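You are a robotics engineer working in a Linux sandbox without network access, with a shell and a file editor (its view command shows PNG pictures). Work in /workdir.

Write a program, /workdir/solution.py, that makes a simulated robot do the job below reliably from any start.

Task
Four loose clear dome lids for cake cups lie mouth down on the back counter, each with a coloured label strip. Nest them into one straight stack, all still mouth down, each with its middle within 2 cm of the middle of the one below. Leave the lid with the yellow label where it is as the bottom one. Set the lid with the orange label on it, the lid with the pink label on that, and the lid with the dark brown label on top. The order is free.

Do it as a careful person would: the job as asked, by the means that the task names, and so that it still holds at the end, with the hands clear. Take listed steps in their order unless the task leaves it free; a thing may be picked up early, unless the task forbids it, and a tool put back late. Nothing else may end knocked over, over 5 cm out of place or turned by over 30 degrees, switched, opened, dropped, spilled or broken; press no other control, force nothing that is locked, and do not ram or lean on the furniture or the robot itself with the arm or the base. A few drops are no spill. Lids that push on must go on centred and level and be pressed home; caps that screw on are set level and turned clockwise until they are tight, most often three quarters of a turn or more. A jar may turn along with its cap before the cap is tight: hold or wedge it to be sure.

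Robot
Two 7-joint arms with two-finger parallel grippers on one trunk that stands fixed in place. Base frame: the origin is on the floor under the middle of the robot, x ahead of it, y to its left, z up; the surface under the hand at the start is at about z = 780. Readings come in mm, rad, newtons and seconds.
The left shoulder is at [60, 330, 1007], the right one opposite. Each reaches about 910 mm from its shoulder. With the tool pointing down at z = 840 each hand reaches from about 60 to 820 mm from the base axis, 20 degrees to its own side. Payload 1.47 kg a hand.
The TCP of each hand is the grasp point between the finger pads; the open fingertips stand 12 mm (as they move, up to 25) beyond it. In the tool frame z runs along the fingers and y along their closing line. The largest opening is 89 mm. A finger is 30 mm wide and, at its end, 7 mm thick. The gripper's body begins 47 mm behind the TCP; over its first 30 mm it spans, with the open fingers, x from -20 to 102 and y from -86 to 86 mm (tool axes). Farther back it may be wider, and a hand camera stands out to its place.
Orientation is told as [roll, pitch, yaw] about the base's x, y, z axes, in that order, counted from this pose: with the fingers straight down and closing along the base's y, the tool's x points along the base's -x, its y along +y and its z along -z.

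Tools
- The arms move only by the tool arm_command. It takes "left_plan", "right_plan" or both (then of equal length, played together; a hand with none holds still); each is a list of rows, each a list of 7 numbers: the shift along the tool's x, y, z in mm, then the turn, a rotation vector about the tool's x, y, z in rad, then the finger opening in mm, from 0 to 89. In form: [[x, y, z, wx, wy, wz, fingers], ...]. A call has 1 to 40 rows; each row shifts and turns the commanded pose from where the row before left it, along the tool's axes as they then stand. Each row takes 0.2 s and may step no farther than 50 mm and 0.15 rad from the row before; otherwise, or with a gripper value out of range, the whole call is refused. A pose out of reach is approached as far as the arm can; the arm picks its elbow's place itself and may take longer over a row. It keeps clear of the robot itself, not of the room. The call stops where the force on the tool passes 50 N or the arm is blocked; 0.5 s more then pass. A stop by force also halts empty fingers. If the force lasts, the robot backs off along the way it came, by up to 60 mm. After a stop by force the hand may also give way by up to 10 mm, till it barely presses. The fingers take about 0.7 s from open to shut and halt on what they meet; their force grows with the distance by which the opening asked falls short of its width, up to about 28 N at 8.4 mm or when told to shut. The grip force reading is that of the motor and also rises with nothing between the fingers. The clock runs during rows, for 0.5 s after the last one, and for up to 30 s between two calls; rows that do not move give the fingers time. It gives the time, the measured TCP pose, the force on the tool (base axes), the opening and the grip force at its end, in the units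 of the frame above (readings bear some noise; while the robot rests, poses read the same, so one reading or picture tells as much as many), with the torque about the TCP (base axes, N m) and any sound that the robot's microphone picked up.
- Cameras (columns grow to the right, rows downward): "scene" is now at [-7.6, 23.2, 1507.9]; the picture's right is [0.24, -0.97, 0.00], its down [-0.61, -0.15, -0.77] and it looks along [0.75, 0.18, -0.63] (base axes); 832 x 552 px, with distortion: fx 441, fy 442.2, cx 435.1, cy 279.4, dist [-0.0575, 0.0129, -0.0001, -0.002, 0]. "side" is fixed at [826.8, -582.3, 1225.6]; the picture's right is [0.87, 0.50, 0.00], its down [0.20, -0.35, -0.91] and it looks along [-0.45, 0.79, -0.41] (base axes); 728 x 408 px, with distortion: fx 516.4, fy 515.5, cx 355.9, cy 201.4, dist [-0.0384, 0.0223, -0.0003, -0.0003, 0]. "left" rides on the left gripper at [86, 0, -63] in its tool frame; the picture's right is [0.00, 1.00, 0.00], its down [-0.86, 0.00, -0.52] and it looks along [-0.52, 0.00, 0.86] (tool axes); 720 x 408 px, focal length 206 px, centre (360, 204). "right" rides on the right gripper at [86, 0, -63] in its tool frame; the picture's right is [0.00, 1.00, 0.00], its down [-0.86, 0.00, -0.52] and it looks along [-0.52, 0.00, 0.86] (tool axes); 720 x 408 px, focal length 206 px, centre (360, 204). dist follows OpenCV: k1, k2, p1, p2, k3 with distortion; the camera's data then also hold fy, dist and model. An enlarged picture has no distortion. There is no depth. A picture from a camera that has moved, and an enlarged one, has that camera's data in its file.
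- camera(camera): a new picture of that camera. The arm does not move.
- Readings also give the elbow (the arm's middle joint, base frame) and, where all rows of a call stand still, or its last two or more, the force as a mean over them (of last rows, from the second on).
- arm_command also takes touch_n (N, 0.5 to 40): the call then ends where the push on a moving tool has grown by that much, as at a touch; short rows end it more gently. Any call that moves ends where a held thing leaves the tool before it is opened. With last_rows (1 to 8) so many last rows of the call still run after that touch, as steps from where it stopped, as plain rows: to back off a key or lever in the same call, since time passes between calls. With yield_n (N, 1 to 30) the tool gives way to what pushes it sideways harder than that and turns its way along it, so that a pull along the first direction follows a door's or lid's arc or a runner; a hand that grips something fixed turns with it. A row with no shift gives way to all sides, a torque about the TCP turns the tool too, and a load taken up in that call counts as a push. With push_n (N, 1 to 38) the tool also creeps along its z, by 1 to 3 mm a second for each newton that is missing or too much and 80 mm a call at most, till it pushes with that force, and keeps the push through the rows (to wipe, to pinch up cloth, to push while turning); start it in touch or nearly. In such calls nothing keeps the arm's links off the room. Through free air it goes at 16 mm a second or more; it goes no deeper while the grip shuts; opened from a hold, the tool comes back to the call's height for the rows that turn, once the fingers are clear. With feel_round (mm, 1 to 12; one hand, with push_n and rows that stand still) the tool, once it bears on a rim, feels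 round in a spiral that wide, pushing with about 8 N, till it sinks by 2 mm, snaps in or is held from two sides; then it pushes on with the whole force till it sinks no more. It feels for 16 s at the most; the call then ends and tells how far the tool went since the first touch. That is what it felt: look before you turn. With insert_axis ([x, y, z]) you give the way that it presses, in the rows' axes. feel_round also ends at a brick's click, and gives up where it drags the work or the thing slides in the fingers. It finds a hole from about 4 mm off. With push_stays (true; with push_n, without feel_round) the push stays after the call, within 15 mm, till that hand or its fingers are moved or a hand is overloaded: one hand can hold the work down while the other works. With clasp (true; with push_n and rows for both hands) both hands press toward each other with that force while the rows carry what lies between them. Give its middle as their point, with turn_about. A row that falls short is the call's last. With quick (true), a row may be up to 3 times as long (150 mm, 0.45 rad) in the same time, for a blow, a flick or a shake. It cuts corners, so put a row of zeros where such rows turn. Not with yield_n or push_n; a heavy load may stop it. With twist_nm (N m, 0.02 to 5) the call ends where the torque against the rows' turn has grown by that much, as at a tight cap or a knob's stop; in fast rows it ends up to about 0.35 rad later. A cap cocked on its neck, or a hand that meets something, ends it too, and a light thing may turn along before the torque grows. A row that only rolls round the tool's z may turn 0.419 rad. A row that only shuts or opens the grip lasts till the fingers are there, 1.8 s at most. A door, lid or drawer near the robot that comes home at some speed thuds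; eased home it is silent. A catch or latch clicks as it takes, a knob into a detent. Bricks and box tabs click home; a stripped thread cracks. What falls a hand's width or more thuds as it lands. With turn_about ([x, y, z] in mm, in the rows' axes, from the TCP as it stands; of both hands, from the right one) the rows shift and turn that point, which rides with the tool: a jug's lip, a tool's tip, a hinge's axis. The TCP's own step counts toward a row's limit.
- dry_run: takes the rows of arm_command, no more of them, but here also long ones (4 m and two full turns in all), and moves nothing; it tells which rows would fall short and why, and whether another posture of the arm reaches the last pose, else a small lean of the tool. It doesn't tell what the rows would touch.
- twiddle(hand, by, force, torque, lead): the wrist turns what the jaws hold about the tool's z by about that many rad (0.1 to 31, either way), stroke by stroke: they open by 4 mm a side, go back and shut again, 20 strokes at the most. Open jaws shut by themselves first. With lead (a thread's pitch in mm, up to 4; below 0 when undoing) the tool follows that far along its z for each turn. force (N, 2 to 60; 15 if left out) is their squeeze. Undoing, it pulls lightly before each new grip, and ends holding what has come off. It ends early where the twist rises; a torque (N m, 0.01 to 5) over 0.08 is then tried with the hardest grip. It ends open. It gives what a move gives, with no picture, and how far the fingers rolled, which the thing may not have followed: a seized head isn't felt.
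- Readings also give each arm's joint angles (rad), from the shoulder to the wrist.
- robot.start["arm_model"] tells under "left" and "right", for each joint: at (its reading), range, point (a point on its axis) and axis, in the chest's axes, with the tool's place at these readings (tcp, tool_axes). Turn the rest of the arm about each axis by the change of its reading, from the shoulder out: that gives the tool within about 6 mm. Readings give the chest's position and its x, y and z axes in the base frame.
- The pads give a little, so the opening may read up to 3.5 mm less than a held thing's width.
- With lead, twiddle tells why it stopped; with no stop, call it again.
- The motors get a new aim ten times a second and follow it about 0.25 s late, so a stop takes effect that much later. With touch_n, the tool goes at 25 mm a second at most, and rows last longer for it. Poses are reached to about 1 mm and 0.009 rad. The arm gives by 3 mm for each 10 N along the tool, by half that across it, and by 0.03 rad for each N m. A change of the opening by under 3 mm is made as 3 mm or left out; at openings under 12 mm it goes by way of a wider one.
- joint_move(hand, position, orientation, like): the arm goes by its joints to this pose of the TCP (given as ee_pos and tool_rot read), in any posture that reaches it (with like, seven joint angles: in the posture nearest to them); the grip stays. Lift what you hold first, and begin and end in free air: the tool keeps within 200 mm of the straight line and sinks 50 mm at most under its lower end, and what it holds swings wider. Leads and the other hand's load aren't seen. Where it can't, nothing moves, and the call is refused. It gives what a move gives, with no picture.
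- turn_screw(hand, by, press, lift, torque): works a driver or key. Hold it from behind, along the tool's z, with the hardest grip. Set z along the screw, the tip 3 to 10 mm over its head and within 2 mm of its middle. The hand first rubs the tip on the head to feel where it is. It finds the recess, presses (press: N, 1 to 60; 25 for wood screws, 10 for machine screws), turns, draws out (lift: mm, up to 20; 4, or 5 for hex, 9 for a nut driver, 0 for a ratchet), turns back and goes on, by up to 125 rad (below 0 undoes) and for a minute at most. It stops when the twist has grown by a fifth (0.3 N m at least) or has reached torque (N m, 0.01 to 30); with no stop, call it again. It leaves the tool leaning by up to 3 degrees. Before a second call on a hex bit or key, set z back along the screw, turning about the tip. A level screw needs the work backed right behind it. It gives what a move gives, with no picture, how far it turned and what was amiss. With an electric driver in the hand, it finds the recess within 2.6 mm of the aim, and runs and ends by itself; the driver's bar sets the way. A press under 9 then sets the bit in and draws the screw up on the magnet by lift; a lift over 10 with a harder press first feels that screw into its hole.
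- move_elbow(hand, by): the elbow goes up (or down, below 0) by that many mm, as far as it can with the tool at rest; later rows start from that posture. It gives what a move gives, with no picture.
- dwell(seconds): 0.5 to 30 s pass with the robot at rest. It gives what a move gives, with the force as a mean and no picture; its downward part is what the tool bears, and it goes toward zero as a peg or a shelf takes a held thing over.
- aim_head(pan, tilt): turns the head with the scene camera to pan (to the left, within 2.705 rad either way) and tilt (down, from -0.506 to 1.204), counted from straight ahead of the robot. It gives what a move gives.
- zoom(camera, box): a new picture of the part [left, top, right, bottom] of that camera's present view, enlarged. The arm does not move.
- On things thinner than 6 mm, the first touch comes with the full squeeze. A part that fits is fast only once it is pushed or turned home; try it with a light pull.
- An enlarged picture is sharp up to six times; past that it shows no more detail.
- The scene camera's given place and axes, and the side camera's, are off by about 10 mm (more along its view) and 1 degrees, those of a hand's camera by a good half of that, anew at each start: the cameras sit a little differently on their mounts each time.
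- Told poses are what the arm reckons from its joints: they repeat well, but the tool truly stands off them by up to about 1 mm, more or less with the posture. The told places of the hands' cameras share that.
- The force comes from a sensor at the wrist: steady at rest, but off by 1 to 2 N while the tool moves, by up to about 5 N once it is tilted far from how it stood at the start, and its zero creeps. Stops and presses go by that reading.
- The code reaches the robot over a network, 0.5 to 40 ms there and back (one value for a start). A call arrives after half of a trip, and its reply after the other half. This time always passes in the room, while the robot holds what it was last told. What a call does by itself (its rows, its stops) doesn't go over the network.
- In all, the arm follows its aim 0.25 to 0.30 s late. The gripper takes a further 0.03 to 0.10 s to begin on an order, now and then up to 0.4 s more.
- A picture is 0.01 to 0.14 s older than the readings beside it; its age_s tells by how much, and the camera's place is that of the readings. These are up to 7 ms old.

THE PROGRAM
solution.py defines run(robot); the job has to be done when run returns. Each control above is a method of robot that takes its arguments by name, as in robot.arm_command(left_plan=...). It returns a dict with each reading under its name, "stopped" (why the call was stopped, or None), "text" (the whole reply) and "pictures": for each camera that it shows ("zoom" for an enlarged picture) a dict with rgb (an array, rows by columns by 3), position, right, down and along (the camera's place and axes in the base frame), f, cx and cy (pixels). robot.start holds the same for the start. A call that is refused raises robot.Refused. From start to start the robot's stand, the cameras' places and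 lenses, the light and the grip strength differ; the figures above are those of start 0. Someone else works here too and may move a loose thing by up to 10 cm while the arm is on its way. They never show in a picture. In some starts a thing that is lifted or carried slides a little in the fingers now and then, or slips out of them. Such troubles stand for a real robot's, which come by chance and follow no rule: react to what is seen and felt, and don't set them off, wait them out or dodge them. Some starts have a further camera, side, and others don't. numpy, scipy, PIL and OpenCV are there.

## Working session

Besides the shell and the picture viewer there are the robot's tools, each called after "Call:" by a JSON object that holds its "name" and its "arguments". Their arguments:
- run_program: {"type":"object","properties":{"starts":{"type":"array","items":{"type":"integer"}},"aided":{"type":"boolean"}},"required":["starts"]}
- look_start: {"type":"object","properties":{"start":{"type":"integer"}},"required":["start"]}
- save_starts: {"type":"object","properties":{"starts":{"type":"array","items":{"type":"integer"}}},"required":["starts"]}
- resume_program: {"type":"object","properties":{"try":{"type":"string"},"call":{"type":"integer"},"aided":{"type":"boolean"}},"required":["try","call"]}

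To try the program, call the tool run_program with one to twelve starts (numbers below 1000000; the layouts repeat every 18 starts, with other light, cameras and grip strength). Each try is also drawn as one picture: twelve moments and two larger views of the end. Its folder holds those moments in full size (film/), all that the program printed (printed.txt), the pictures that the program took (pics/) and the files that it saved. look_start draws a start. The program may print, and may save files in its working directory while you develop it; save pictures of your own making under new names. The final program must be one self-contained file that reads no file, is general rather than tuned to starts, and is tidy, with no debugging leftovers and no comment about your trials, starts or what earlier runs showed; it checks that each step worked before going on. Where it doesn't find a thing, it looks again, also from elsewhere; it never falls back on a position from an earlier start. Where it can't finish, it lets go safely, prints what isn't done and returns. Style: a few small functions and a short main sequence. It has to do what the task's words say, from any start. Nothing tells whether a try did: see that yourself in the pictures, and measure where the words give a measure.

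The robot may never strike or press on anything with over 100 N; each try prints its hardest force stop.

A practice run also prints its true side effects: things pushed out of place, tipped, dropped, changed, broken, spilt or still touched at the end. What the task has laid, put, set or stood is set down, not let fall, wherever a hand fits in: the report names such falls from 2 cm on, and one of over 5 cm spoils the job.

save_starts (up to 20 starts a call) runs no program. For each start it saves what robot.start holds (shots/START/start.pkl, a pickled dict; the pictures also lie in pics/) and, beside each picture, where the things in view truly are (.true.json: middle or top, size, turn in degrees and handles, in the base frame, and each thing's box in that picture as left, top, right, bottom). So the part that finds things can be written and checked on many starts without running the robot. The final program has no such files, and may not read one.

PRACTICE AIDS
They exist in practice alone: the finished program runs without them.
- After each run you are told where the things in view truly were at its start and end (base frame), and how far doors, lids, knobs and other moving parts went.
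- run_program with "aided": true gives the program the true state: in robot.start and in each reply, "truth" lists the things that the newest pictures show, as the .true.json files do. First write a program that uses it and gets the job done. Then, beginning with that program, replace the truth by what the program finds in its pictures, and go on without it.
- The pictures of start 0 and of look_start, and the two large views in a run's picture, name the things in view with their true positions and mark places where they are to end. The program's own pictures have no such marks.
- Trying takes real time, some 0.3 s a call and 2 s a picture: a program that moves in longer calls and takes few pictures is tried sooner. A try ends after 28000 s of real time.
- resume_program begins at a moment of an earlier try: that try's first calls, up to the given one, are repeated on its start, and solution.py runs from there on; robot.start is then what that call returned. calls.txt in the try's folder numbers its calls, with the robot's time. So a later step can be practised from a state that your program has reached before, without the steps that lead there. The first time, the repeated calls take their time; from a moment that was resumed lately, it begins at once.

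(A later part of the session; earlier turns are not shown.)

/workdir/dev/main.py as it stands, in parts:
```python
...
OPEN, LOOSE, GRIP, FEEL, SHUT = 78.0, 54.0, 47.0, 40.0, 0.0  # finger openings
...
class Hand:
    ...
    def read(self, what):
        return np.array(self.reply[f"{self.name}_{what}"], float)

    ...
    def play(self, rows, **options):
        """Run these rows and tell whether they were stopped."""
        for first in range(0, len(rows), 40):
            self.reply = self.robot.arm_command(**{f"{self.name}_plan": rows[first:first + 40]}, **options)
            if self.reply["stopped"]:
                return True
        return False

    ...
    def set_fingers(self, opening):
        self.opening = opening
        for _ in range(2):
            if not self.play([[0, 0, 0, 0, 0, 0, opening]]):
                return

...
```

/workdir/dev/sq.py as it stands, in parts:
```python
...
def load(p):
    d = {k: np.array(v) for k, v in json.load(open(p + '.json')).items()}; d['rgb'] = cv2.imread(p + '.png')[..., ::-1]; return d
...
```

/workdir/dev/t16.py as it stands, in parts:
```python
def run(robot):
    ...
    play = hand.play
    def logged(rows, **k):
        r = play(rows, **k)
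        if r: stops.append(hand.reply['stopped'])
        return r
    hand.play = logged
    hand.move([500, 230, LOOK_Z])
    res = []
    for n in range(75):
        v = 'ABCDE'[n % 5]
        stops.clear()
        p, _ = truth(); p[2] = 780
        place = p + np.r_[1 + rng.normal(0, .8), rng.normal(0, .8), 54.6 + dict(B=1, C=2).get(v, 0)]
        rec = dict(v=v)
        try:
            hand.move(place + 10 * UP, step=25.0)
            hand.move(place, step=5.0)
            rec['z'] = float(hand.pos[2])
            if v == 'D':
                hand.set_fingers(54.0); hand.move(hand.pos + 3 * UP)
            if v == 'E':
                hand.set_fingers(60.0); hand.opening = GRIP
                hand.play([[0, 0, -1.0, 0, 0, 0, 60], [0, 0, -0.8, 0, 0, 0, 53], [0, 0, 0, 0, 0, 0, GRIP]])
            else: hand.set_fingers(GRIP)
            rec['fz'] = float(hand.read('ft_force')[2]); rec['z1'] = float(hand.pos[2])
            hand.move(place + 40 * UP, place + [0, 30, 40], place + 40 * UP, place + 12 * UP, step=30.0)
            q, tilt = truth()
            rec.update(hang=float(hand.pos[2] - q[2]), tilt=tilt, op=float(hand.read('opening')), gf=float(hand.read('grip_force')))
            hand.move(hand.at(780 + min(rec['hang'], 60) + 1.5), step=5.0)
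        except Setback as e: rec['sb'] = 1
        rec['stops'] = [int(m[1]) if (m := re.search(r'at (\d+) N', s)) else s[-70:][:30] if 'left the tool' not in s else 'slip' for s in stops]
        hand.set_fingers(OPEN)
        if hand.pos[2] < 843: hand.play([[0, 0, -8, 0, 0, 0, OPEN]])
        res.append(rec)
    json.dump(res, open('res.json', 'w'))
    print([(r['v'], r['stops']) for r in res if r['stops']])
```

Call:
{"name": "run_program", "arguments": {"starts": [0,1,2,6,7,8,11,12], "aided": true}}

```text
start 0: the program ran to its end; ended at 652 s after 577 calls; force stops 1, the hardest at 50 N; side effects: none; picture: runs/030_start0/film.png
truly, at the start (base frame, mm): carrot dome lid middle [538.0, 284.0, 798.0], turned -88.0 degrees; confetti dome lid middle [546.0, 84.0, 798.0], turned -88.0 degrees; strawberries and cream dome lid middle [553.0, -116.0, 798.0], turned -88.0 degrees; smores dome lid middle [692.0, 190.0, 798.0], turned -88.0 degrees; top back counter drawer middle [624.0, 418.0, 674.0], slid to 0.0 (shut 0.0, open 475.0)
truly, at the end (base frame, mm): carrot dome lid middle [528.0, 275.0, 798.0], turned -72.0 degrees; confetti dome lid middle [546.0, 84.0, 798.0], turned -88.0 degrees; strawberries and cream dome lid middle [553.0, -116.0, 798.0], turned -88.0 degrees; smores dome lid middle [692.0, 190.0, 798.0], turned -88.0 degrees; top back counter drawer middle [624.0, 418.0, 674.0], slid to 0.0 (shut 0.0, open 475.0); upper middle back counter drawer middle [624.0, 418.0, 555.0], slid to 0.0 (shut 0.0, open 475.0); dotted jumbo gift mug middle [888.0, 286.0, 948.0], turned -123.0 degrees; dotted jumbo gift mug middle [898.0, 452.0, 948.0], turned -73.0 degrees; teacher gift box middle [766.0, -489.0,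 842.0], turned -88.0 degrees; lower middle back counter drawer middle [624.0, 418.0, 435.0], slid to 0.0 (shut 0.0, open 475.0); dotted jumbo gift mug middle [904.0, 46.0, 948.0], turned -98.0 degrees
truly, parts that move: top back counter drawer slides from 0 (shut) to 475 (open) mm: 0 at the start, 0 to 0 on the way, 0 at the end; upper middle back counter drawer slides from 0 (shut) to 475 (open) mm: 0 at the start, 0 to 0 on the way, 0 at the end; lower middle back counter drawer slides from 0 (shut) to 475 (open) mm: 0 at the start, 0 to 0 on the way, 0 at the end
[('C', ['slip']), ('C', [50]), ('B', ['slip'])]

start 1: the program ran to its end; ended at 633 s after 550 calls; force stops 0; side effects: none; picture: runs/030_start1/film.png
truly, at the start (base frame, mm): carrot dome lid middle [477.0, 222.0, 798.0], turned -85.0 degrees; confetti dome lid middle [492.0, 23.0, 798.0], turned -85.0 degrees; strawberries and cream dome lid middle [508.0, -176.0, 798.0], turned -85.0 degrees; smores dome lid middle [634.0, 134.0, 798.0], turned -85.0 degrees; top back counter drawer middle [556.0, 360.0, 674.0], slid to 0.0 (shut 0.0, open 475.0); dotted jumbo gift mug middle [826.0, 240.0, 948.0], turned -120.0 degrees; dotted jumbo gift mug middle [828.0, 405.0, 948.0], turned -70.0 degrees
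truly, at the end (base frame, mm): carrot dome lid middle [522.0, 311.0, 798.0], turned -123.0 degrees; confetti dome lid middle [492.0, 23.0, 798.0], turned -85.0 degrees; strawberries and cream dome lid middle [508.0, -176.0, 798.0], turned -85.0 degrees; smores dome lid middle [634.0, 134.0, 798.0], turned -85.0 degrees; top back counter drawer middle [556.0, 360.0, 674.0], slid to 0.0 (shut 0.0, open 475.0); upper middle back counter drawer middle [556.0, 360.0, 555.0], slid to 0.0 (shut 0.0, open 475.0); dotted jumbo gift mug middle [826.0, 240.0, 948.0], turned -120.0 degrees; dotted jumbo gift mug middle [828.0, 405.0, 948.0], turned -70.0 degrees; dotted jumbo gift mug middle [804.0, 572.0, 948.0], turned -105.0 degrees; lower middle back counter drawer middle [556.0, 360.0, 435.0], slid to 0.0 (shut 0.0, open 475.0); teacher gift box middle [738.0, -541.0, 842.0], turned -85.0 degrees
truly, parts that move: top back counter drawer slides from 0 (shut) to 475 (open) mm: 0 at the start, 0 to 0 on the way, 0 at the end; upper middle back counter drawer slides from 0 (shut) to 475 (open) mm: 0 at the start, 0 to 0 on the way, 0 at the end; lower middle back counter drawer slides from 0 (shut) to 475 (open) mm: 0 at the start, 0 to 0 on the way, 0 at the end
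[('D', ['slip']), ('C', ['slip']), ('D', ['slip']), ('C', ['slip']), ('D', ['slip']), ('E', ['slip']), ('A', ['slip']), ('D', ['slip']), ('E', ['slip']), ('E', ['slip']), ('C', ['slip']), ('D', ['slip']), ('C', ['slip']), ('E', ['slip']), ('D', ['slip']), ('C', ['slip'])]

start 2: the program ran to its end; ended at 653 s after 570 calls; force stops 1, the hardest at 50 N; side effects: none; picture: runs/030_start2/film.png
truly, at the start (base frame, mm): carrot dome lid middle [506.0, 225.0, 798.0], turned -87.0 degrees; confetti dome lid middle [516.0, 26.0, 798.0], turned -87.0 degrees; strawberries and cream dome lid middle [525.0, -174.0, 798.0], turned -87.0 degrees; smores dome lid middle [661.0, 133.0, 798.0], turned -87.0 degrees; top back counter drawer middle [590.0, 360.0, 674.0], slid to 0.0 (shut 0.0, open 475.0)
truly, at the end (base frame, mm): carrot dome lid middle [503.0, 229.0, 798.0], turned -134.0 degrees; confetti dome lid middle [516.0, 26.0, 798.0], turned -87.0 degrees; strawberries and cream dome lid middle [525.0, -174.0, 798.0], turned -87.0 degrees; smores dome lid middle [661.0, 133.0, 798.0], turned -87.0 degrees; top back counter drawer middle [590.0, 360.0, 674.0], slid to 0.0 (shut 0.0, open 475.0); upper middle back counter drawer middle [590.0, 360.0, 555.0], slid to 0.0 (shut 0.0, open 475.0); dotted jumbo gift mug middle [855.0, 232.0, 948.0], turned -122.0 degrees; dotted jumbo gift mug middle [863.0, 398.0, 948.0], turned -72.0 degrees; teacher gift box middle [744.0, -545.0, 842.0], turned -87.0 degrees; dotted jumbo gift mug middle [874.0, -8.0, 948.0], turned -97.0 degrees; lower middle back counter drawer middle [590.0, 360.0, 435.0], slid to 0.0 (shut 0.0, open 475.0)
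truly, parts that move: top back counter drawer slides from 0 (shut) to 475 (open) mm: 0 at the start, 0 to 0 on the way, 0 at the end; upper middle back counter drawer slides from 0 (shut) to 475 (open) mm: 0 at the start, 0 to 0 on the way, 0 at the end; lower middle back counter drawer slides from 0 (shut) to 475 (open) mm: 0 at the start, 0 to 0 on the way, 0 at the end
[('D', [50, 'slip']), ('B', ['slip']), ('E', ['slip']), ('A', ['slip']), ('C', ['slip']), ('B', ['slip']), ('D', ['slip']), ('E', ['slip'])]

start 6: the program ran to its end; ended at 646 s after 551 calls; force stops 0; side effects: none; picture: runs/030_start6/film.png
truly, at the start (base frame, mm): carrot dome lid middle [553.0, 274.0, 798.0], turned -88.0 degrees; confetti dome lid middle [559.0, 74.0, 798.0], turned -88.0 degrees; strawberries and cream dome lid middle [565.0, -126.0, 798.0], turned -88.0 degrees; smores dome lid middle [706.0, 178.0, 798.0], turned -88.0 degrees; top back counter drawer middle [639.0, 407.0, 674.0], slid to 0.0 (shut 0.0, open 475.0); dotted jumbo gift mug middle [902.0, 274.0, 948.0], turned -123.0 degrees
truly, at the end (base frame, mm): carrot dome lid middle [535.0, 258.0, 798.0], turned -71.0 degrees; confetti dome lid middle [559.0, 74.0, 798.0], turned -88.0 degrees; strawberries and cream dome lid middle [565.0, -126.0, 798.0], turned -88.0 degrees; smores dome lid middle [706.0, 178.0, 798.0], turned -88.0 degrees; top back counter drawer middle [639.0, 407.0, 674.0], slid to 0.0 (shut 0.0, open 475.0); upper middle back counter drawer middle [639.0, 407.0, 555.0], slid to 0.0 (shut 0.0, open 475.0); dotted jumbo gift mug middle [902.0, 274.0, 948.0], turned -123.0 degrees; dotted jumbo gift mug middle [913.0, 440.0, 948.0], turned -73.0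 degrees; teacher gift box middle [776.0, -501.0, 842.0], turned -88.0 degrees; dotted jumbo gift mug middle [917.0, 34.0, 948.0], turned -98.0 degrees; lower middle back counter drawer middle [639.0, 407.0, 435.0], slid to 0.0 (shut 0.0, open 475.0)
truly, parts that move: top back counter drawer slides from 0 (shut) to 475 (open) mm: 0 at the start, 0 to 0 on the way, 0 at the end; upper middle back counter drawer slides from 0 (shut) to 475 (open) mm: 0 at the start, 0 to 0 on the way, 0 at the end; lower middle back counter drawer slides from 0 (shut) to 475 (open) mm: 0 at the start, 0 to 0 on the way, 0 at the end
[('D', ['slip']), ('D', ['slip']), ('D', ['slip']), ('D', ['slip']), ('D', ['slip']), ('D', ['slip']), ('D', ['slip']), ('D', ['slip']), ('D', ['slip'])]

start 7: the program ran to its end; ended at 643 s after 568 calls; force stops 1, the hardest at 50 N; side effects: none; picture: runs/030_start7/film.png
truly, at the start (base frame, mm): carrot dome lid middle [472.0, 223.0, 798.0], turned -85.0 degrees; confetti dome lid middle [491.0, 23.0, 798.0], turned -85.0 degrees; strawberries and cream dome lid middle [510.0, -176.0, 798.0], turned -85.0 degrees; smores dome lid middle [631.0, 137.0, 798.0], turned -85.0 degrees; top back counter drawer middle [550.0, 361.0, 674.0], slid to 0.0 (shut 0.0, open 475.0); dotted jumbo gift mug middle [821.0, 245.0, 948.0], turned -120.0 degrees
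truly, at the end (base frame, mm): carrot dome lid middle [468.0, 290.0, 798.0], turned -40.0 degrees; confetti dome lid middle [491.0, 23.0, 798.0], turned -85.0 degrees; strawberries and cream dome lid middle [510.0, -176.0, 798.0], turned -85.0 degrees; smores dome lid middle [631.0, 137.0, 798.0], turned -85.0 degrees; top back counter drawer middle [550.0, 361.0, 674.0], slid to 0.0 (shut 0.0, open 475.0); upper middle back counter drawer middle [550.0, 361.0, 555.0], slid to 0.0 (shut 0.0, open 475.0); dotted jumbo gift mug middle [821.0, 245.0, 948.0], turned -120.0 degrees; dotted jumbo gift mug middle [821.0, 411.0, 948.0], turned -70.0 degrees; teacher gift box middle [744.0, -536.0, 842.0], turned -85.0 degrees; lower middle back counter drawer middle [550.0, 361.0, 435.0], slid to 0.0 (shut 0.0, open 475.0)
truly, parts that move: top back counter drawer slides from 0 (shut) to 475 (open) mm: 0 at the start, 0 to 0 on the way, 0 at the end; upper middle back counter drawer slides from 0 (shut) to 475 (open) mm: 0 at the start, 0 to 0 on the way, 0 at the end; lower middle back counter drawer slides from 0 (shut) to 475 (open) mm: 0 at the start, 0 to 0 on the way, 0 at the end
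[('D', [50]), ('D', ['slip'])]

start 8: the program ran to its end; ended at 646 s after 563 calls; force stops 3, the hardest at 50 N; side effects: none; picture: runs/030_start8/film.png
truly, at the start (base frame, mm): carrot dome lid middle [492.0, 242.0, 798.0], turned -89.0 degrees; confetti dome lid middle [497.0, 42.0, 798.0], turned -89.0 degrees; strawberries and cream dome lid middle [501.0, -158.0, 798.0], turned -89.0 degrees; smores dome lid middle [645.0, 146.0, 798.0], turned -89.0 degrees; dotted jumbo gift mug middle [870.0, -255.0, 948.0], turned -69.0 degrees
truly, at the end (base frame, mm): carrot dome lid middle [472.0, 214.0, 798.0], turned -72.0 degrees; confetti dome lid middle [497.0, 42.0, 798.0], turned -89.0 degrees; strawberries and cream dome lid middle [501.0, -158.0, 798.0], turned -89.0 degrees; smores dome lid middle [645.0, 146.0, 798.0], turned -89.0 degrees; top back counter drawer middle [580.0, 375.0, 674.0], slid to 0.0 (shut 0.0, open 475.0); upper middle back counter drawer middle [580.0, 375.0, 555.0], slid to 0.0 (shut 0.0, open 475.0); teacher gift box middle [709.0, -534.0, 842.0], turned -89.0 degrees; dotted jumbo gift mug middle [842.0, 240.0, 948.0], turned -124.0 degrees; dotted jumbo gift mug middle [854.0, 405.0, 948.0], turned -74.0 degrees; dotted jumbo gift mug middle [855.0, -1.0, 948.0], turned -99.0 degrees
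truly, parts that move: top back counter drawer slides from 0 (shut) to 475 (open) mm: 0 at the start, 0 to 0 on the way, 0 at the end; upper middle back counter drawer slides from 0 (shut) to 475 (open) mm: 0 at the start, 0 to 0 on the way, 0 at the end; lower middle back counter drawer slides from 0 (shut) to 475 (open) mm: 0 at the start, 0 to 0 on the way, 0 at the end
[('D', ['slip']), ('D', ['slip']), ('D', ['slip']), ('C', [50]), ('A', [50]), ('C', [50]), ('D', ['slip']), ('D', ['slip']), ('D', ['slip'])]

start 11: the program ran to its end; ended at 651 s after 539 calls; force stops 1, the hardest at 50 N; side effects: none; picture: runs/030_start11/film.png
truly, at the start (base frame, mm): carrot dome lid middle [509.0, 238.0, 798.0], turned -87.0 degrees; confetti dome lid middle [519.0, 38.0, 798.0], turned -87.0 degrees; strawberries and cream dome lid middle [530.0, -161.0, 798.0], turned -87.0 degrees; smores dome lid middle [664.0, 146.0, 798.0], turned -87.0 degrees; dotted jumbo gift mug middle [878.0, 6.0, 948.0], turned -97.0 degrees
truly, at the end (base frame, mm): carrot dome lid middle [505.0, 347.0, 798.0], turned -72.0 degrees; confetti dome lid middle [519.0, 38.0, 798.0], turned -87.0 degrees; strawberries and cream dome lid middle [530.0, -161.0, 798.0], turned -87.0 degrees; smores dome lid middle [664.0, 146.0, 798.0], turned -87.0 degrees; top back counter drawer middle [593.0, 373.0, 674.0], slid to 0.0 (shut 0.0, open 475.0); upper middle back counter drawer middle [593.0, 373.0, 555.0], slid to 0.0 (shut 0.0, open 475.0); dotted jumbo gift mug middle [865.0, 412.0, 948.0], turned -72.0 degrees; dotted jumbo gift mug middle [858.0, 246.0, 948.0], turned -122.0 degrees; lower middle back counter drawer middle [593.0, 373.0, 435.0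], slid to 0.0 (shut 0.0, open 475.0); teacher gift box middle [749.0, -532.0, 842.0], turned -87.0 degrees; dotted jumbo gift mug middle [846.0, 579.0, 948.0], turned -107.0 degrees
truly, parts that move: top back counter drawer slides from 0 (shut) to 475 (open) mm: 0 at the start, 0 to 0 on the way, 0 at the end; upper middle back counter drawer slides from 0 (shut) to 475 (open) mm: 0 at the start, 0 to 0 on the way, 0 at the end; lower middle back counter drawer slides from 0 (shut) to 475 (open) mm: 0 at the start, 0 to 0 on the way, 0 at the end
[('C', [50]), ('D', ['slip']), ('D', ['slip']), ('E', ['slip']), ('A', ['slip']), ('D', ['slip']), ('A', ['slip']), ('C', ['slip']), ('D', ['slip', 'slip']), ('D', ['slip']), ('D', ['slip']), ('E', ['slip']), ('C', ['slip']), ('D', ['slip']), ('D', ['slip']), ('C', ['slip'])]

start 12: the program ran to its end; ended at 632 s after 574 calls; force stops 0; side effects: none; picture: runs/030_start12/film.png
truly, at the start (base frame, mm): carrot dome lid middle [506.0, 224.0, 798.0], turned -88.0 degrees; confetti dome lid middle [514.0, 24.0, 798.0], turned -88.0 degrees; strawberries and cream dome lid middle [523.0, -175.0, 798.0], turned -88.0 degrees; smores dome lid middle [660.0, 131.0, 798.0], turned -88.0 degrees
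truly, at the end (base frame, mm): carrot dome lid middle [478.0, 251.0, 798.0], turned -62.0 degrees; confetti dome lid middle [514.0, 24.0, 798.0], turned -88.0 degrees; strawberries and cream dome lid middle [523.0, -175.0, 798.0], turned -88.0 degrees; smores dome lid middle [660.0, 131.0, 798.0], turned -88.0 degrees; top back counter drawer middle [591.0, 359.0, 674.0], slid to 0.0 (shut 0.0, open 475.0); upper middle back counter drawer middle [591.0, 359.0, 555.0], slid to 0.0 (shut 0.0, open 475.0); dotted jumbo gift mug middle [855.0, 229.0, 948.0], turned -123.0 degrees; teacher gift box middle [738.0, -548.0, 842.0], turned -88.0 degrees; dotted jumbo gift mug middle [864.0, 394.0, 948.0], turned -73.0 degrees; lower middle back counter drawer middle [591.0, 359.0, 435.0], slid to 0.0 (shut 0.0, open 475.0)
truly, parts that move: top back counter drawer slides from 0 (shut) to 475 (open) mm: 0 at the start, 0 to 0 on the way, 0 at the end; upper middle back counter drawer slides from 0 (shut) to 475 (open) mm: 0 at the start, 0 to 0 on the way, 0 at the end; lower middle back counter drawer slides from 0 (shut) to 475 (open) mm: 0 at the start, 0 to 0 on the way, 0 at the end
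[]
```

```bash
cd /workdir; cat > dev/an16.py <<'E'
import json,glob,numpy as np,sys
R=[dict(r,s=f.split('/')[1]) for f in glob.glob(f'runs/{sys.argv[1]}*/res.json') for r in json.load(open(f))]
for v in sorted({r['v'] for r in R}):
    A=[r for r in R if r['v']==v]; H=[r for r in A if r.get('hang',99)<62]
    print(v,len(A),'held',len(H),'slip',sum('slip' in r['stops'] for r in A),'spikes',[s for r in A for s in r['stops'] if s!='slip'],
      *[f"{k} {np.mean([r[k] for r in H]):.1f}±{np.std([r[k] for r in H]):.1f}" for k in ('z','z1','fz','hang','tilt','op','gf')])
A=[r for r in R if r['v'] in 'ABC' and 'z' in r]
for lo in np.arange(832.5,839,1):
    B=[r for r in A if lo<=r['z']<lo+1]
    print(lo,len(B),'held',sum(r.get('hang',99)<62 for r in B),'spike',sum(any(isinstance(s,int) for s in r['stops']) for r in B))
E
python3 dev/an16.py 030
```

```text
A 120 held 116 slip 4 spikes [50] z 834.5±0.4 z1 836.3±0.4 fz 3.8±1.1 hang 55.8±0.6 tilt 0.3±0.5 op 50.8±2.2 gf 11.2±6.4
B 120 held 93 slip 3 spikes [] z 835.5±0.4 z1 836.7±0.3 fz 2.9±0.9 hang 56.3±0.5 tilt 0.2±0.4 op 50.0±1.7 gf 9.0±5.1
C 120 held 28 slip 10 spikes [50, 50, 50, 50] z 836.2±0.3 z1 837.3±0.3 fz 2.7±0.7 hang 56.8±0.3 tilt 0.3±0.5 op 49.1±0.6 gf 6.7±1.3
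D 120 held 87 slip 32 spikes [50, 50] z 834.4±0.4 z1 837.6±0.4 fz 0.1±0.3 hang 56.1±0.6 tilt 0.2±0.4 op 49.5±0.6 gf 7.4±1.4
E 120 held 107 slip 8 spikes [] z 834.4±0.4 z1 836.8±0.3 fz 0.8±0.9 hang 56.2±0.4 tilt 0.2±0.4 op 49.5±1.0 gf 7.7±2.8
832.5 1 held 1 spike 0
833.5 53 held 51 spike 0
834.5 118 held 113 spike 1
835.5 124 held 65 spike 2
836.5 61 held 7 spike 2
837.5 1 held 0 spike 0
838.5 0 held 0 spike 0
```

```bash
cd /workdir; sed -i "s/v = 'ABCDE'\[n % 5\]/v = 'AFGH'[n % 4]/; s/dict(B=1, C=2)/dict(F=-1, G=-2, H=-3)/; s/range(75)/range(72)/" dev/t16.py; cat dev/main.py dev/t16.py > solution.py
```

```text
(no output)
```

Call:
{"name": "run_program", "arguments": {"starts": [0,6,7,8,11,12], "aided": true}}

```text
start 0: the program ran to its end; ended at 589 s after 511 calls; force stops 3, the hardest at 50 N; side effects: none; picture: runs/031_start0/film.png
truly, at the start (base frame, mm): carrot dome lid middle [538.0, 284.0, 798.0], turned -88.0 degrees; confetti dome lid middle [546.0, 84.0, 798.0], turned -88.0 degrees; strawberries and cream dome lid middle [553.0, -116.0, 798.0], turned -88.0 degrees; smores dome lid middle [692.0, 190.0, 798.0], turned -88.0 degrees; top back counter drawer middle [624.0, 418.0, 674.0], slid to 0.0 (shut 0.0, open 475.0)
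truly, at the end (base frame, mm): carrot dome lid middle [474.0, 294.0, 798.0], turned -69.0 degrees; confetti dome lid middle [546.0, 84.0, 798.0], turned -88.0 degrees; strawberries and cream dome lid middle [553.0, -116.0, 798.0], turned -88.0 degrees; smores dome lid middle [692.0, 190.0, 798.0], turned -88.0 degrees; top back counter drawer middle [624.0, 418.0, 674.0], slid to 0.0 (shut 0.0, open 475.0); upper middle back counter drawer middle [624.0, 418.0, 555.0], slid to 0.0 (shut 0.0, open 475.0); teacher gift box middle [766.0, -489.0, 842.0], turned -88.0 degrees; dotted jumbo gift mug middle [888.0, 286.0, 948.0], turned -123.0 degrees
truly, parts that move: top back counter drawer slides from 0 (shut) to 475 (open) mm: 0 at the start, 0 to 0 on the way, 0 at the end; upper middle back counter drawer slides from 0 (shut) to 475 (open) mm: 0 at the start, 0 to 0 on the way, 0 at the end; lower middle back counter drawer slides from 0 (shut) to 475 (open) mm: 0 at the start, 0 to 0 on the way, 0 at the end
[('G', [50]), ('A', [50]), ('F', [50])]

start 6: the program ran to its end; ended at 616 s after 511 calls; force stops 3, the hardest at 50 N; side effects: none; picture: runs/031_start6/film.png
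truly, at the start (base frame, mm): carrot dome lid middle [553.0, 274.0, 798.0], turned -88.0 degrees; confetti dome lid middle [559.0, 74.0, 798.0], turned -88.0 degrees; strawberries and cream dome lid middle [565.0, -126.0, 798.0], turned -88.0 degrees; smores dome lid middle [706.0, 178.0, 798.0], turned -88.0 degrees; top back counter drawer middle [639.0, 407.0, 674.0], slid to 0.0 (shut 0.0, open 475.0); dotted jumbo gift mug middle [902.0, 274.0, 948.0], turned -123.0 degrees
truly, at the end (base frame, mm): carrot dome lid middle [487.0, 274.0, 798.0], turned -69.0 degrees; confetti dome lid middle [559.0, 74.0, 798.0], turned -88.0 degrees; strawberries and cream dome lid middle [565.0, -126.0, 798.0], turned -88.0 degrees; smores dome lid middle [706.0, 178.0, 798.0], turned -88.0 degrees; top back counter drawer middle [639.0, 407.0, 674.0], slid to 0.0 (shut 0.0, open 475.0); upper middle back counter drawer middle [639.0, 407.0, 555.0], slid to 0.0 (shut 0.0, open 475.0); dotted jumbo gift mug middle [902.0, 274.0, 948.0], turned -123.0 degrees; teacher gift box middle [776.0, -501.0, 842.0], turned -88.0 degrees
truly, parts that move: top back counter drawer slides from 0 (shut) to 475 (open) mm: 0 at the start, 0 to 0 on the way, 0 at the end; upper middle back counter drawer slides from 0 (shut) to 475 (open) mm: 0 at the start, 0 to 0 on the way, 0 at the end; lower middle back counter drawer slides from 0 (shut) to 475 (open) mm: 0 at the start, 0 to 0 on the way, 0 at the end
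[('A', [50]), ('G', [50]), ('F', [50])]

start 7: the program ran to its end; ended at 581 s after 508 calls; force stops 0; side effects: none; picture: runs/031_start7/film.png
truly, at the start (base frame, mm): carrot dome lid middle [472.0, 223.0, 798.0], turned -85.0 degrees; confetti dome lid middle [491.0, 23.0, 798.0], turned -85.0 degrees; strawberries and cream dome lid middle [510.0, -176.0, 798.0], turned -85.0 degrees; smores dome lid middle [631.0, 137.0, 798.0], turned -85.0 degrees; top back counter drawer middle [550.0, 361.0, 674.0], slid to 0.0 (shut 0.0, open 475.0); dotted jumbo gift mug middle [821.0, 245.0, 948.0], turned -120.0 degrees
truly, at the end (base frame, mm): carrot dome lid middle [425.0, 251.0, 798.0], turned -69.0 degrees; confetti dome lid middle [491.0, 23.0, 798.0], turned -85.0 degrees; strawberries and cream dome lid middle [510.0, -176.0, 798.0], turned -85.0 degrees; smores dome lid middle [631.0, 137.0, 798.0], turned -85.0 degrees; top back counter drawer middle [550.0, 361.0, 674.0], slid to 0.0 (shut 0.0, open 475.0); upper middle back counter drawer middle [550.0, 361.0, 555.0], slid to 0.0 (shut 0.0, open 475.0); dotted jumbo gift mug middle [821.0, 245.0, 948.0], turned -120.0 degrees; teacher gift box middle [744.0, -536.0, 842.0], turned -85.0 degrees; dotted jumbo gift mug middle [821.0, 411.0, 948.0], turned -70.0 degrees; lower middle back counter drawer middle [550.0, 361.0, 435.0], slid to 0.0 (shut 0.0, open 475.0)
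truly, parts that move: top back counter drawer slides from 0 (shut) to 475 (open) mm: 0 at the start, 0 to 0 on the way, 0 at the end; upper middle back counter drawer slides from 0 (shut) to 475 (open) mm: 0 at the start, 0 to 0 on the way, 0 at the end; lower middle back counter drawer slides from 0 (shut) to 475 (open) mm: 0 at the start, 0 to 0 on the way, 0 at the end
[]

start 8: the program ran to its end; ended at 601 s after 511 calls; force stops 3, the hardest at 50 N; side effects: none; picture: runs/031_start8/film.png
truly, at the start (base frame, mm): carrot dome lid middle [492.0, 242.0, 798.0], turned -89.0 degrees; confetti dome lid middle [497.0, 42.0, 798.0], turned -89.0 degrees; strawberries and cream dome lid middle [501.0, -158.0, 798.0], turned -89.0 degrees; smores dome lid middle [645.0, 146.0, 798.0], turned -89.0 degrees; dotted jumbo gift mug middle [870.0, -255.0, 948.0], turned -69.0 degrees
truly, at the end (base frame, mm): carrot dome lid middle [428.0, 275.0, 798.0], turned -69.0 degrees; confetti dome lid middle [497.0, 42.0, 798.0], turned -89.0 degrees; strawberries and cream dome lid middle [501.0, -158.0, 798.0], turned -89.0 degrees; smores dome lid middle [645.0, 146.0, 798.0], turned -89.0 degrees; top back counter drawer middle [580.0, 375.0, 674.0], slid to 0.0 (shut 0.0, open 475.0); upper middle back counter drawer middle [580.0, 375.0, 555.0], slid to 0.0 (shut 0.0, open 475.0); teacher gift box middle [709.0, -534.0, 842.0], turned -89.0 degrees; dotted jumbo gift mug middle [842.0, 240.0, 948.0], turned -124.0 degrees; lower middle back counter drawer middle [580.0, 375.0, 435.0], slid to 0.0 (shut 0.0, open 475.0)
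truly, parts that move: top back counter drawer slides from 0 (shut) to 475 (open) mm: 0 at the start, 0 to 0 on the way, 0 at the end; upper middle back counter drawer slides from 0 (shut) to 475 (open) mm: 0 at the start, 0 to 0 on the way, 0 at the end; lower middle back counter drawer slides from 0 (shut) to 475 (open) mm: 0 at the start, 0 to 0 on the way, 0 at the end
[('A', [50]), ('F', [50]), ('H', [50])]

start 11: the program ran to its end; ended at 616 s after 508 calls; force stops 5, the hardest at 50 N; side effects: none; picture: runs/031_start11/film.png
truly, at the start (base frame, mm): carrot dome lid middle [509.0, 238.0, 798.0], turned -87.0 degrees; confetti dome lid middle [519.0, 38.0, 798.0], turned -87.0 degrees; strawberries and cream dome lid middle [530.0, -161.0, 798.0], turned -87.0 degrees; smores dome lid middle [664.0, 146.0, 798.0], turned -87.0 degrees; dotted jumbo gift mug middle [878.0, 6.0, 948.0], turned -97.0 degrees
truly, at the end (base frame, mm): carrot dome lid middle [407.0, 389.0, 798.0], turned -68.0 degrees; confetti dome lid middle [519.0, 38.0, 798.0], turned -87.0 degrees; strawberries and cream dome lid middle [530.0, -161.0, 798.0], turned -87.0 degrees; smores dome lid middle [664.0, 146.0, 798.0], turned -87.0 degrees; top back counter drawer middle [593.0, 373.0, 674.0], slid to 0.0 (shut 0.0, open 475.0); upper middle back counter drawer middle [593.0, 373.0, 555.0], slid to 0.0 (shut 0.0, open 475.0); teacher gift box middle [749.0, -532.0, 842.0], turned -87.0 degrees; wide gift box middle [581.0, 787.0, 945.0], turned -83.0 degrees; lower middle back counter drawer middle [593.0, 373.0, 435.0], slid to 0.0 (shut 0.0, open 475.0)
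truly, parts that move: top back counter drawer slides from 0 (shut) to 475 (open) mm: 0 at the start, 0 to 0 on the way, 0 at the end; upper middle back counter drawer slides from 0 (shut) to 475 (open) mm: 0 at the start, 0 to 0 on the way, 0 at the end; lower middle back counter drawer slides from 0 (shut) to 475 (open) mm: 0 at the start, 0 to 0 on the way, 0 at the end
[('F', ['slip']), ('H', ['slip']), ('F', ['slip']), ('G', [50]), ('G', [50]), ('H', [50]), ('H', ['slip']), ('H', [50]), ('A', [50])]

start 12: the program ran to its end; ended at 567 s after 511 calls; force stops 3, the hardest at 50 N; side effects: none; picture: runs/031_start12/film.png
truly, at the start (base frame, mm): carrot dome lid middle [506.0, 224.0, 798.0], turned -88.0 degrees; confetti dome lid middle [514.0, 24.0, 798.0], turned -88.0 degrees; strawberries and cream dome lid middle [523.0, -175.0, 798.0], turned -88.0 degrees; smores dome lid middle [660.0, 131.0, 798.0], turned -88.0 degrees
truly, at the end (base frame, mm): carrot dome lid middle [449.0, 254.0, 798.0], turned -68.0 degrees; confetti dome lid middle [514.0, 24.0, 798.0], turned -88.0 degrees; strawberries and cream dome lid middle [523.0, -175.0, 798.0], turned -88.0 degrees; smores dome lid middle [660.0, 131.0, 798.0], turned -88.0 degrees; top back counter drawer middle [591.0, 359.0, 674.0], slid to 0.0 (shut 0.0, open 475.0); upper middle back counter drawer middle [591.0, 359.0, 555.0], slid to 0.0 (shut 0.0, open 475.0); teacher gift box middle [738.0, -548.0, 842.0], turned -88.0 degrees; dotted jumbo gift mug middle [855.0, 229.0, 948.0], turned -123.0 degrees; lower middle back counter drawer middle [591.0, 359.0, 435.0], slid to 0.0 (shut 0.0, open 475.0); dotted jumbo gift mug middle [864.0, 394.0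, 948.0], turned -73.0 degrees
truly, parts that move: top back counter drawer slides from 0 (shut) to 475 (open) mm: 0 at the start, 0 to 0 on the way, 0 at the end; upper middle back counter drawer slides from 0 (shut) to 475 (open) mm: 0 at the start, 0 to 0 on the way, 0 at the end; lower middle back counter drawer slides from 0 (shut) to 475 (open) mm: 0 at the start, 0 to 0 on the way, 0 at the end
[('A', [50]), ('A', [50]), ('G', [50])]
```

```bash
cd /workdir; python3 dev/an16.py 031
```

```text
A 108 held 107 slip 0 spikes [50, 50, 50, 50, 50, 50] z 834.5±0.4 z1 836.0±0.4 fz 3.3±1.0 hang 55.5±0.5 tilt 0.3±0.5 op 49.6±1.2 gf 8.1±3.8
F 108 held 106 slip 2 spikes [50, 50, 50] z 833.5±0.4 z1 835.7±0.5 fz 4.7±1.3 hang 55.3±0.6 tilt 0.4±0.5 op 49.5±0.9 gf 7.8±2.8
G 108 held 108 slip 0 spikes [50, 50, 50, 50, 50] z 832.5±0.4 z1 835.4±0.6 fz 5.8±1.7 hang 55.1±0.6 tilt 0.5±0.5 op 49.5±0.8 gf 8.1±2.5
H 108 held 106 slip 2 spikes [50, 50, 50] z 831.5±0.4 z1 835.1±0.6 fz 6.7±2.2 hang 54.9±0.7 tilt 0.6±0.5 op 49.7±1.1 gf 8.6±2.8
832.5 1 held 1 spike 0
833.5 44 held 43 spike 4
834.5 63 held 63 spike 2
835.5 0 held 0 spike 0
836.5 0 held 0 spike 0
837.5 0 held 0 spike 0
838.5 0 held 0 spike 0
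```

```bash
cd /workdir; python3 - <<'E'
s=open('dev/t16.py').read()
s=s.replace("v = 'AFGH'[n % 4]","v = 'PRST'[n % 4]").replace("54.6 + dict(F=-1, G=-2, H=-3).get(v, 0)","53.2").replace("1 + rng.normal(0, .8)","rng.normal(0.3, 1.0)")
i=s.index("            if v == 'D':"); j=s.index("            rec['fz']")
s=s[:i]+'''            hand.opening = GRIP
            row = lambda o, dz=0: [0, 0, -dz, 0, 0, 0, o]
            if v == 'R': hand.play([row(o) for o in (71, 65, 62, 59, 56, 53, 50)])
            if v == 'S': hand.play([row(o) for o in (66, 60, 60, 55, 55)])
            if v == 'T': hand.play([row(71), row(65), row(62, .2), row(59, .4), row(56, .4), row(53, .4), row(50, .2)])
            rec['early'] = len(stops)
            hand.set_fingers(GRIP)
            rec['late'] = len(stops); rec['yaw'] = last['o']['yaw']
'''+s[j:]
open('dev/t16.py','w').write(s)
E
cat dev/main.py dev/t16.py > solution.py
```

```text
(no output)
```

Call:
{"name": "run_program", "arguments": {"starts": [0,6,7,8,11,12], "aided": true}}

```text
start 0: the program ran to its end; ended at 685 s after 562 calls; force stops 1, the hardest at 50 N; side effects: none; picture: runs/032_start0/film.png
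truly, at the start (base frame, mm): carrot dome lid middle [538.0, 284.0, 798.0], turned -88.0 degrees; confetti dome lid middle [546.0, 84.0, 798.0], turned -88.0 degrees; strawberries and cream dome lid middle [553.0, -116.0, 798.0], turned -88.0 degrees; smores dome lid middle [692.0, 190.0, 798.0], turned -88.0 degrees; top back counter drawer middle [624.0, 418.0, 674.0], slid to 0.0 (shut 0.0, open 475.0)
truly, at the end (base frame, mm): carrot dome lid middle [494.0, 276.0, 798.0], turned -68.0 degrees; confetti dome lid middle [546.0, 84.0, 798.0], turned -88.0 degrees; strawberries and cream dome lid middle [553.0, -116.0, 798.0], turned -88.0 degrees; smores dome lid middle [692.0, 190.0, 798.0], turned -88.0 degrees; top back counter drawer middle [624.0, 418.0, 674.0], slid to 0.0 (shut 0.0, open 475.0); upper middle back counter drawer middle [624.0, 418.0, 555.0], slid to 0.0 (shut 0.0, open 475.0); dotted jumbo gift mug middle [888.0, 286.0, 948.0], turned -123.0 degrees; teacher gift box middle [766.0, -489.0, 842.0], turned -88.0 degrees
truly, parts that move: top back counter drawer slides from 0 (shut) to 475 (open) mm: 0 at the start, 0 to 0 on the way, 0 at the end; upper middle back counter drawer slides from 0 (shut) to 475 (open) mm: 0 at the start, 0 to 0 on the way, 0 at the end; lower middle back counter drawer slides from 0 (shut) to 475 (open) mm: 0 at the start, 0 to 0 on the way, 0 at the end
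[('S', [50]), ('S', ['slip']), ('S', ['slip']), ('S', ['slip']), ('S', ['slip']), ('S', ['slip'])]

start 6: the program ran to its end; ended at 723 s after 562 calls; force stops 0; side effects: none; picture: runs/032_start6/film.png
truly, at the start (base frame, mm): carrot dome lid middle [553.0, 274.0, 798.0], turned -88.0 degrees; confetti dome lid middle [559.0, 74.0, 798.0], turned -88.0 degrees; strawberries and cream dome lid middle [565.0, -126.0, 798.0], turned -88.0 degrees; smores dome lid middle [706.0, 178.0, 798.0], turned -88.0 degrees; top back counter drawer middle [639.0, 407.0, 674.0], slid to 0.0 (shut 0.0, open 475.0); dotted jumbo gift mug middle [902.0, 274.0, 948.0], turned -123.0 degrees
truly, at the end (base frame, mm): carrot dome lid middle [515.0, 268.0, 798.0], turned -70.0 degrees; confetti dome lid middle [559.0, 74.0, 798.0], turned -88.0 degrees; strawberries and cream dome lid middle [565.0, -126.0, 798.0], turned -88.0 degrees; smores dome lid middle [706.0, 178.0, 798.0], turned -88.0 degrees; top back counter drawer middle [639.0, 407.0, 674.0], slid to 0.0 (shut 0.0, open 475.0); upper middle back counter drawer middle [639.0, 407.0, 555.0], slid to 0.0 (shut 0.0, open 475.0); dotted jumbo gift mug middle [902.0, 274.0, 948.0], turned -123.0 degrees; teacher gift box middle [776.0, -501.0, 842.0], turned -88.0 degrees; dotted jumbo gift mug middle [913.0, 440.0, 948.0], turned -73.0 degrees; lower middle back counter drawer middle [639.0, 407.0, 435.0], slid to 0.0 (shut 0.0, open 475.0)
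truly, parts that move: top back counter drawer slides from 0 (shut) to 475 (open) mm: 0 at the start, 0 to 0 on the way, 0 at the end; upper middle back counter drawer slides from 0 (shut) to 475 (open) mm: 0 at the start, 0 to 0 on the way, 0 at the end; lower middle back counter drawer slides from 0 (shut) to 475 (open) mm: 0 at the start, 0 to 0 on the way, 0 at the end
[('S', ['slip']), ('S', ['slip']), ('T', ['slip']), ('T', ['slip']), ('S', ['slip'])]

start 7: the program ran to its end; ended at 688 s after 563 calls; force stops 1, the hardest at 50 N; side effects: none; picture: runs/032_start7/film.png
truly, at the start (base frame, mm): carrot dome lid middle [472.0, 223.0, 798.0], turned -85.0 degrees; confetti dome lid middle [491.0, 23.0, 798.0], turned -85.0 degrees; strawberries and cream dome lid middle [510.0, -176.0, 798.0], turned -85.0 degrees; smores dome lid middle [631.0, 137.0, 798.0], turned -85.0 degrees; top back counter drawer middle [550.0, 361.0, 674.0], slid to 0.0 (shut 0.0, open 475.0); dotted jumbo gift mug middle [821.0, 245.0, 948.0], turned -120.0 degrees
truly, at the end (base frame, mm): carrot dome lid middle [438.0, 264.0, 798.0], turned -71.0 degrees; confetti dome lid middle [491.0, 23.0, 798.0], turned -85.0 degrees; strawberries and cream dome lid middle [510.0, -176.0, 798.0], turned -85.0 degrees; smores dome lid middle [631.0, 137.0, 798.0], turned -85.0 degrees; top back counter drawer middle [550.0, 361.0, 674.0], slid to 0.0 (shut 0.0, open 475.0); upper middle back counter drawer middle [550.0, 361.0, 555.0], slid to 0.0 (shut 0.0, open 475.0); dotted jumbo gift mug middle [821.0, 245.0, 948.0], turned -120.0 degrees; dotted jumbo gift mug middle [821.0, 411.0, 948.0], turned -70.0 degrees; teacher gift box middle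 [744.0, -536.0, 842.0], turned -85.0 degrees; lower middle back counter drawer middle [550.0, 361.0, 435.0], slid to 0.0 (shut 0.0, open 475.0)
truly, parts that move: top back counter drawer slides from 0 (shut) to 475 (open) mm: 0 at the start, 0 to 0 on the way, 0 at the end; upper middle back counter drawer slides from 0 (shut) to 475 (open) mm: 0 at the start, 0 to 0 on the way, 0 at the end; lower middle back counter drawer slides from 0 (shut) to 475 (open) mm: 0 at the start, 0 to 0 on the way, 0 at the end
[('P', [50])]

start 8: the program ran to its end; ended at 713 s after 562 calls; force stops 0; side effects: none; picture: runs/032_start8/film.png
truly, at the start (base frame, mm): carrot dome lid middle [492.0, 242.0, 798.0], turned -89.0 degrees; confetti dome lid middle [497.0, 42.0, 798.0], turned -89.0 degrees; strawberries and cream dome lid middle [501.0, -158.0, 798.0], turned -89.0 degrees; smores dome lid middle [645.0, 146.0, 798.0], turned -89.0 degrees; dotted jumbo gift mug middle [870.0, -255.0, 948.0], turned -69.0 degrees
truly, at the end (base frame, mm): carrot dome lid middle [443.0, 258.0, 798.0], turned -70.0 degrees; confetti dome lid middle [497.0, 42.0, 798.0], turned -89.0 degrees; strawberries and cream dome lid middle [501.0, -158.0, 798.0], turned -89.0 degrees; smores dome lid middle [645.0, 146.0, 798.0], turned -89.0 degrees; top back counter drawer middle [580.0, 375.0, 674.0], slid to 0.0 (shut 0.0, open 475.0); upper middle back counter drawer middle [580.0, 375.0, 555.0], slid to 0.0 (shut 0.0, open 475.0); teacher gift box middle [709.0, -534.0, 842.0], turned -89.0 degrees; dotted jumbo gift mug middle [842.0, 240.0, 948.0], turned -124.0 degrees; dotted jumbo gift mug middle [854.0, 405.0, 948.0], turned -74.0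 degrees; lower middle back counter drawer middle [580.0, 375.0, 435.0], slid to 0.0 (shut 0.0, open 475.0)
truly, parts that move: top back counter drawer slides from 0 (shut) to 475 (open) mm: 0 at the start, 0 to 0 on the way, 0 at the end; upper middle back counter drawer slides from 0 (shut) to 475 (open) mm: 0 at the start, 0 to 0 on the way, 0 at the end; lower middle back counter drawer slides from 0 (shut) to 475 (open) mm: 0 at the start, 0 to 0 on the way, 0 at the end
[]

start 11: the program ran to its end; ended at 763 s after 554 calls; force stops 1, the hardest at 50 N; side effects: none; picture: runs/032_start11/film.png
truly, at the start (base frame, mm): carrot dome lid middle [509.0, 238.0, 798.0], turned -87.0 degrees; confetti dome lid middle [519.0, 38.0, 798.0], turned -87.0 degrees; strawberries and cream dome lid middle [530.0, -161.0, 798.0], turned -87.0 degrees; smores dome lid middle [664.0, 146.0, 798.0], turned -87.0 degrees; dotted jumbo gift mug middle [878.0, 6.0, 948.0], turned -97.0 degrees
truly, at the end (base frame, mm): carrot dome lid middle [443.0, 326.0, 798.0], turned -70.0 degrees; confetti dome lid middle [519.0, 38.0, 798.0], turned -87.0 degrees; strawberries and cream dome lid middle [530.0, -161.0, 798.0], turned -87.0 degrees; smores dome lid middle [664.0, 146.0, 798.0], turned -87.0 degrees; top back counter drawer middle [593.0, 373.0, 674.0], slid to 0.0 (shut 0.0, open 475.0); upper middle back counter drawer middle [593.0, 373.0, 555.0], slid to 0.0 (shut 0.0, open 475.0); teacher gift box middle [749.0, -532.0, 842.0], turned -87.0 degrees; dotted jumbo gift mug middle [858.0, 246.0, 948.0], turned -122.0 degrees; lower middle back counter drawer middle [593.0, 373.0, 435.0], slid to 0.0 (shut 0.0, open 475.0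); dotted jumbo gift mug middle [865.0, 412.0, 948.0], turned -72.0 degrees
truly, parts that move: top back counter drawer slides from 0 (shut) to 475 (open) mm: 0 at the start, 0 to 0 on the way, 0 at the end; upper middle back counter drawer slides from 0 (shut) to 475 (open) mm: 0 at the start, 0 to 0 on the way, 0 at the end; lower middle back counter drawer slides from 0 (shut) to 475 (open) mm: 0 at the start, 0 to 0 on the way, 0 at the end
[('P', ['slip']), ('S', ['slip']), ('S', ['slip']), ('S', ['slip']), ('T', ['slip']), ('R', ['slip']), ('T', ['slip']), ('P', ['slip']), ('S', ['slip']), ('S', ['slip']), ('T', ['slip']), ('P', [50])]

start 12: the program ran to its end; ended at 676 s after 562 calls; force stops 0; side effects: none; picture: runs/032_start12/film.png
truly, at the start (base frame, mm): carrot dome lid middle [506.0, 224.0, 798.0], turned -88.0 degrees; confetti dome lid middle [514.0, 24.0, 798.0], turned -88.0 degrees; strawberries and cream dome lid middle [523.0, -175.0, 798.0], turned -88.0 degrees; smores dome lid middle [660.0, 131.0, 798.0], turned -88.0 degrees
truly, at the end (base frame, mm): carrot dome lid middle [460.0, 252.0, 798.0], turned -70.0 degrees; confetti dome lid middle [514.0, 24.0, 798.0], turned -88.0 degrees; strawberries and cream dome lid middle [523.0, -175.0, 798.0], turned -88.0 degrees; smores dome lid middle [660.0, 131.0, 798.0], turned -88.0 degrees; top back counter drawer middle [591.0, 359.0, 674.0], slid to 0.0 (shut 0.0, open 475.0); upper middle back counter drawer middle [591.0, 359.0, 555.0], slid to 0.0 (shut 0.0, open 475.0); dotted jumbo gift mug middle [855.0, 229.0, 948.0], turned -123.0 degrees; teacher gift box middle [738.0, -548.0, 842.0], turned -88.0 degrees; dotted jumbo gift mug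 middle [864.0, 394.0, 948.0], turned -73.0 degrees; lower middle back counter drawer middle [591.0, 359.0, 435.0], slid to 0.0 (shut 0.0, open 475.0)
truly, parts that move: top back counter drawer slides from 0 (shut) to 475 (open) mm: 0 at the start, 0 to 0 on the way, 0 at the end; upper middle back counter drawer slides from 0 (shut) to 475 (open) mm: 0 at the start, 0 to 0 on the way, 0 at the end; lower middle back counter drawer slides from 0 (shut) to 475 (open) mm: 0 at the start, 0 to 0 on the way, 0 at the end
[('S', ['slip']), ('S', ['slip'])]
```

```bash
cd /workdir; python3 dev/an16.py 032 | head -4; python3 - <<'E'
import json,glob
for f in glob.glob('runs/032*/res.json'):
    for r in json.load(open(f)):
        if r['stops']: print(f[5:16],r['v'],r['stops'],r.get('early'),r.get('late'),r.get('yaw'))
E
```

```text
P 108 held 106 slip 2 spikes [50, 50] z 833.1±0.4 z1 835.5±0.5 fz 5.2±1.4 hang 55.2±0.5 tilt 0.5±0.5 op 49.5±0.9 gf 8.0±2.1
R 108 held 107 slip 1 spikes [] z 833.2±0.4 z1 835.4±0.5 fz 5.0±1.1 hang 55.1±0.5 tilt 0.5±0.5 op 49.5±0.8 gf 8.2±2.4
S 108 held 107 slip 15 spikes [50] z 833.1±0.4 z1 835.5±0.5 fz 4.9±1.4 hang 55.1±0.6 tilt 0.5±0.5 op 49.6±1.4 gf 8.7±3.8
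T 108 held 107 slip 5 spikes [] z 833.1±0.5 z1 835.7±0.4 fz 2.7±1.2 hang 55.3±0.5 tilt 0.3±0.5 op 49.4±0.7 gf 7.6±1.8
032_start12 S ['slip'] 1 1 -69.0
032_start12 S ['slip'] 1 1 -69.0
032_start11 P ['slip'] 0 0 -87.0
032_start11 S ['slip'] 1 1 -69.0
032_start11 S ['slip'] 0 0 -70.0
032_start11 S ['slip'] 1 1 -71.0
032_start11 T ['slip'] 0 0 -69.0
032_start11 R ['slip'] 0 0 -71.0
032_start11 T ['slip'] 1 1 -68.0
032_start11 P ['slip'] 0 0 -69.0
032_start11 S ['slip'] 1 1 -71.0
032_start11 S ['slip'] 1 1 -70.0
032_start11 T ['slip'] 1 1 -69.0
032_start11 P [50] 0 1 -69.0
032_start6/ S ['slip'] 1 1 -85.0
032_start6/ S ['slip'] 1 1 -69.0
032_start6/ T ['slip'] 1 1 -70.0
032_start6/ T ['slip'] 1 1 -69.0
032_start6/ S ['slip'] 1 1 -69.0
032_start0/ S [50] 1 1 -87.0
032_start0/ S ['slip'] 1 1 -69.0
032_start0/ S ['slip'] 1 1 -69.0
032_start0/ S ['slip'] 1 1 -69.0
032_start0/ S ['slip'] 1 1 -69.0
032_start0/ S ['slip'] 1 1 -69.0
032_start7/ P [50] 0 1 -81.0
```

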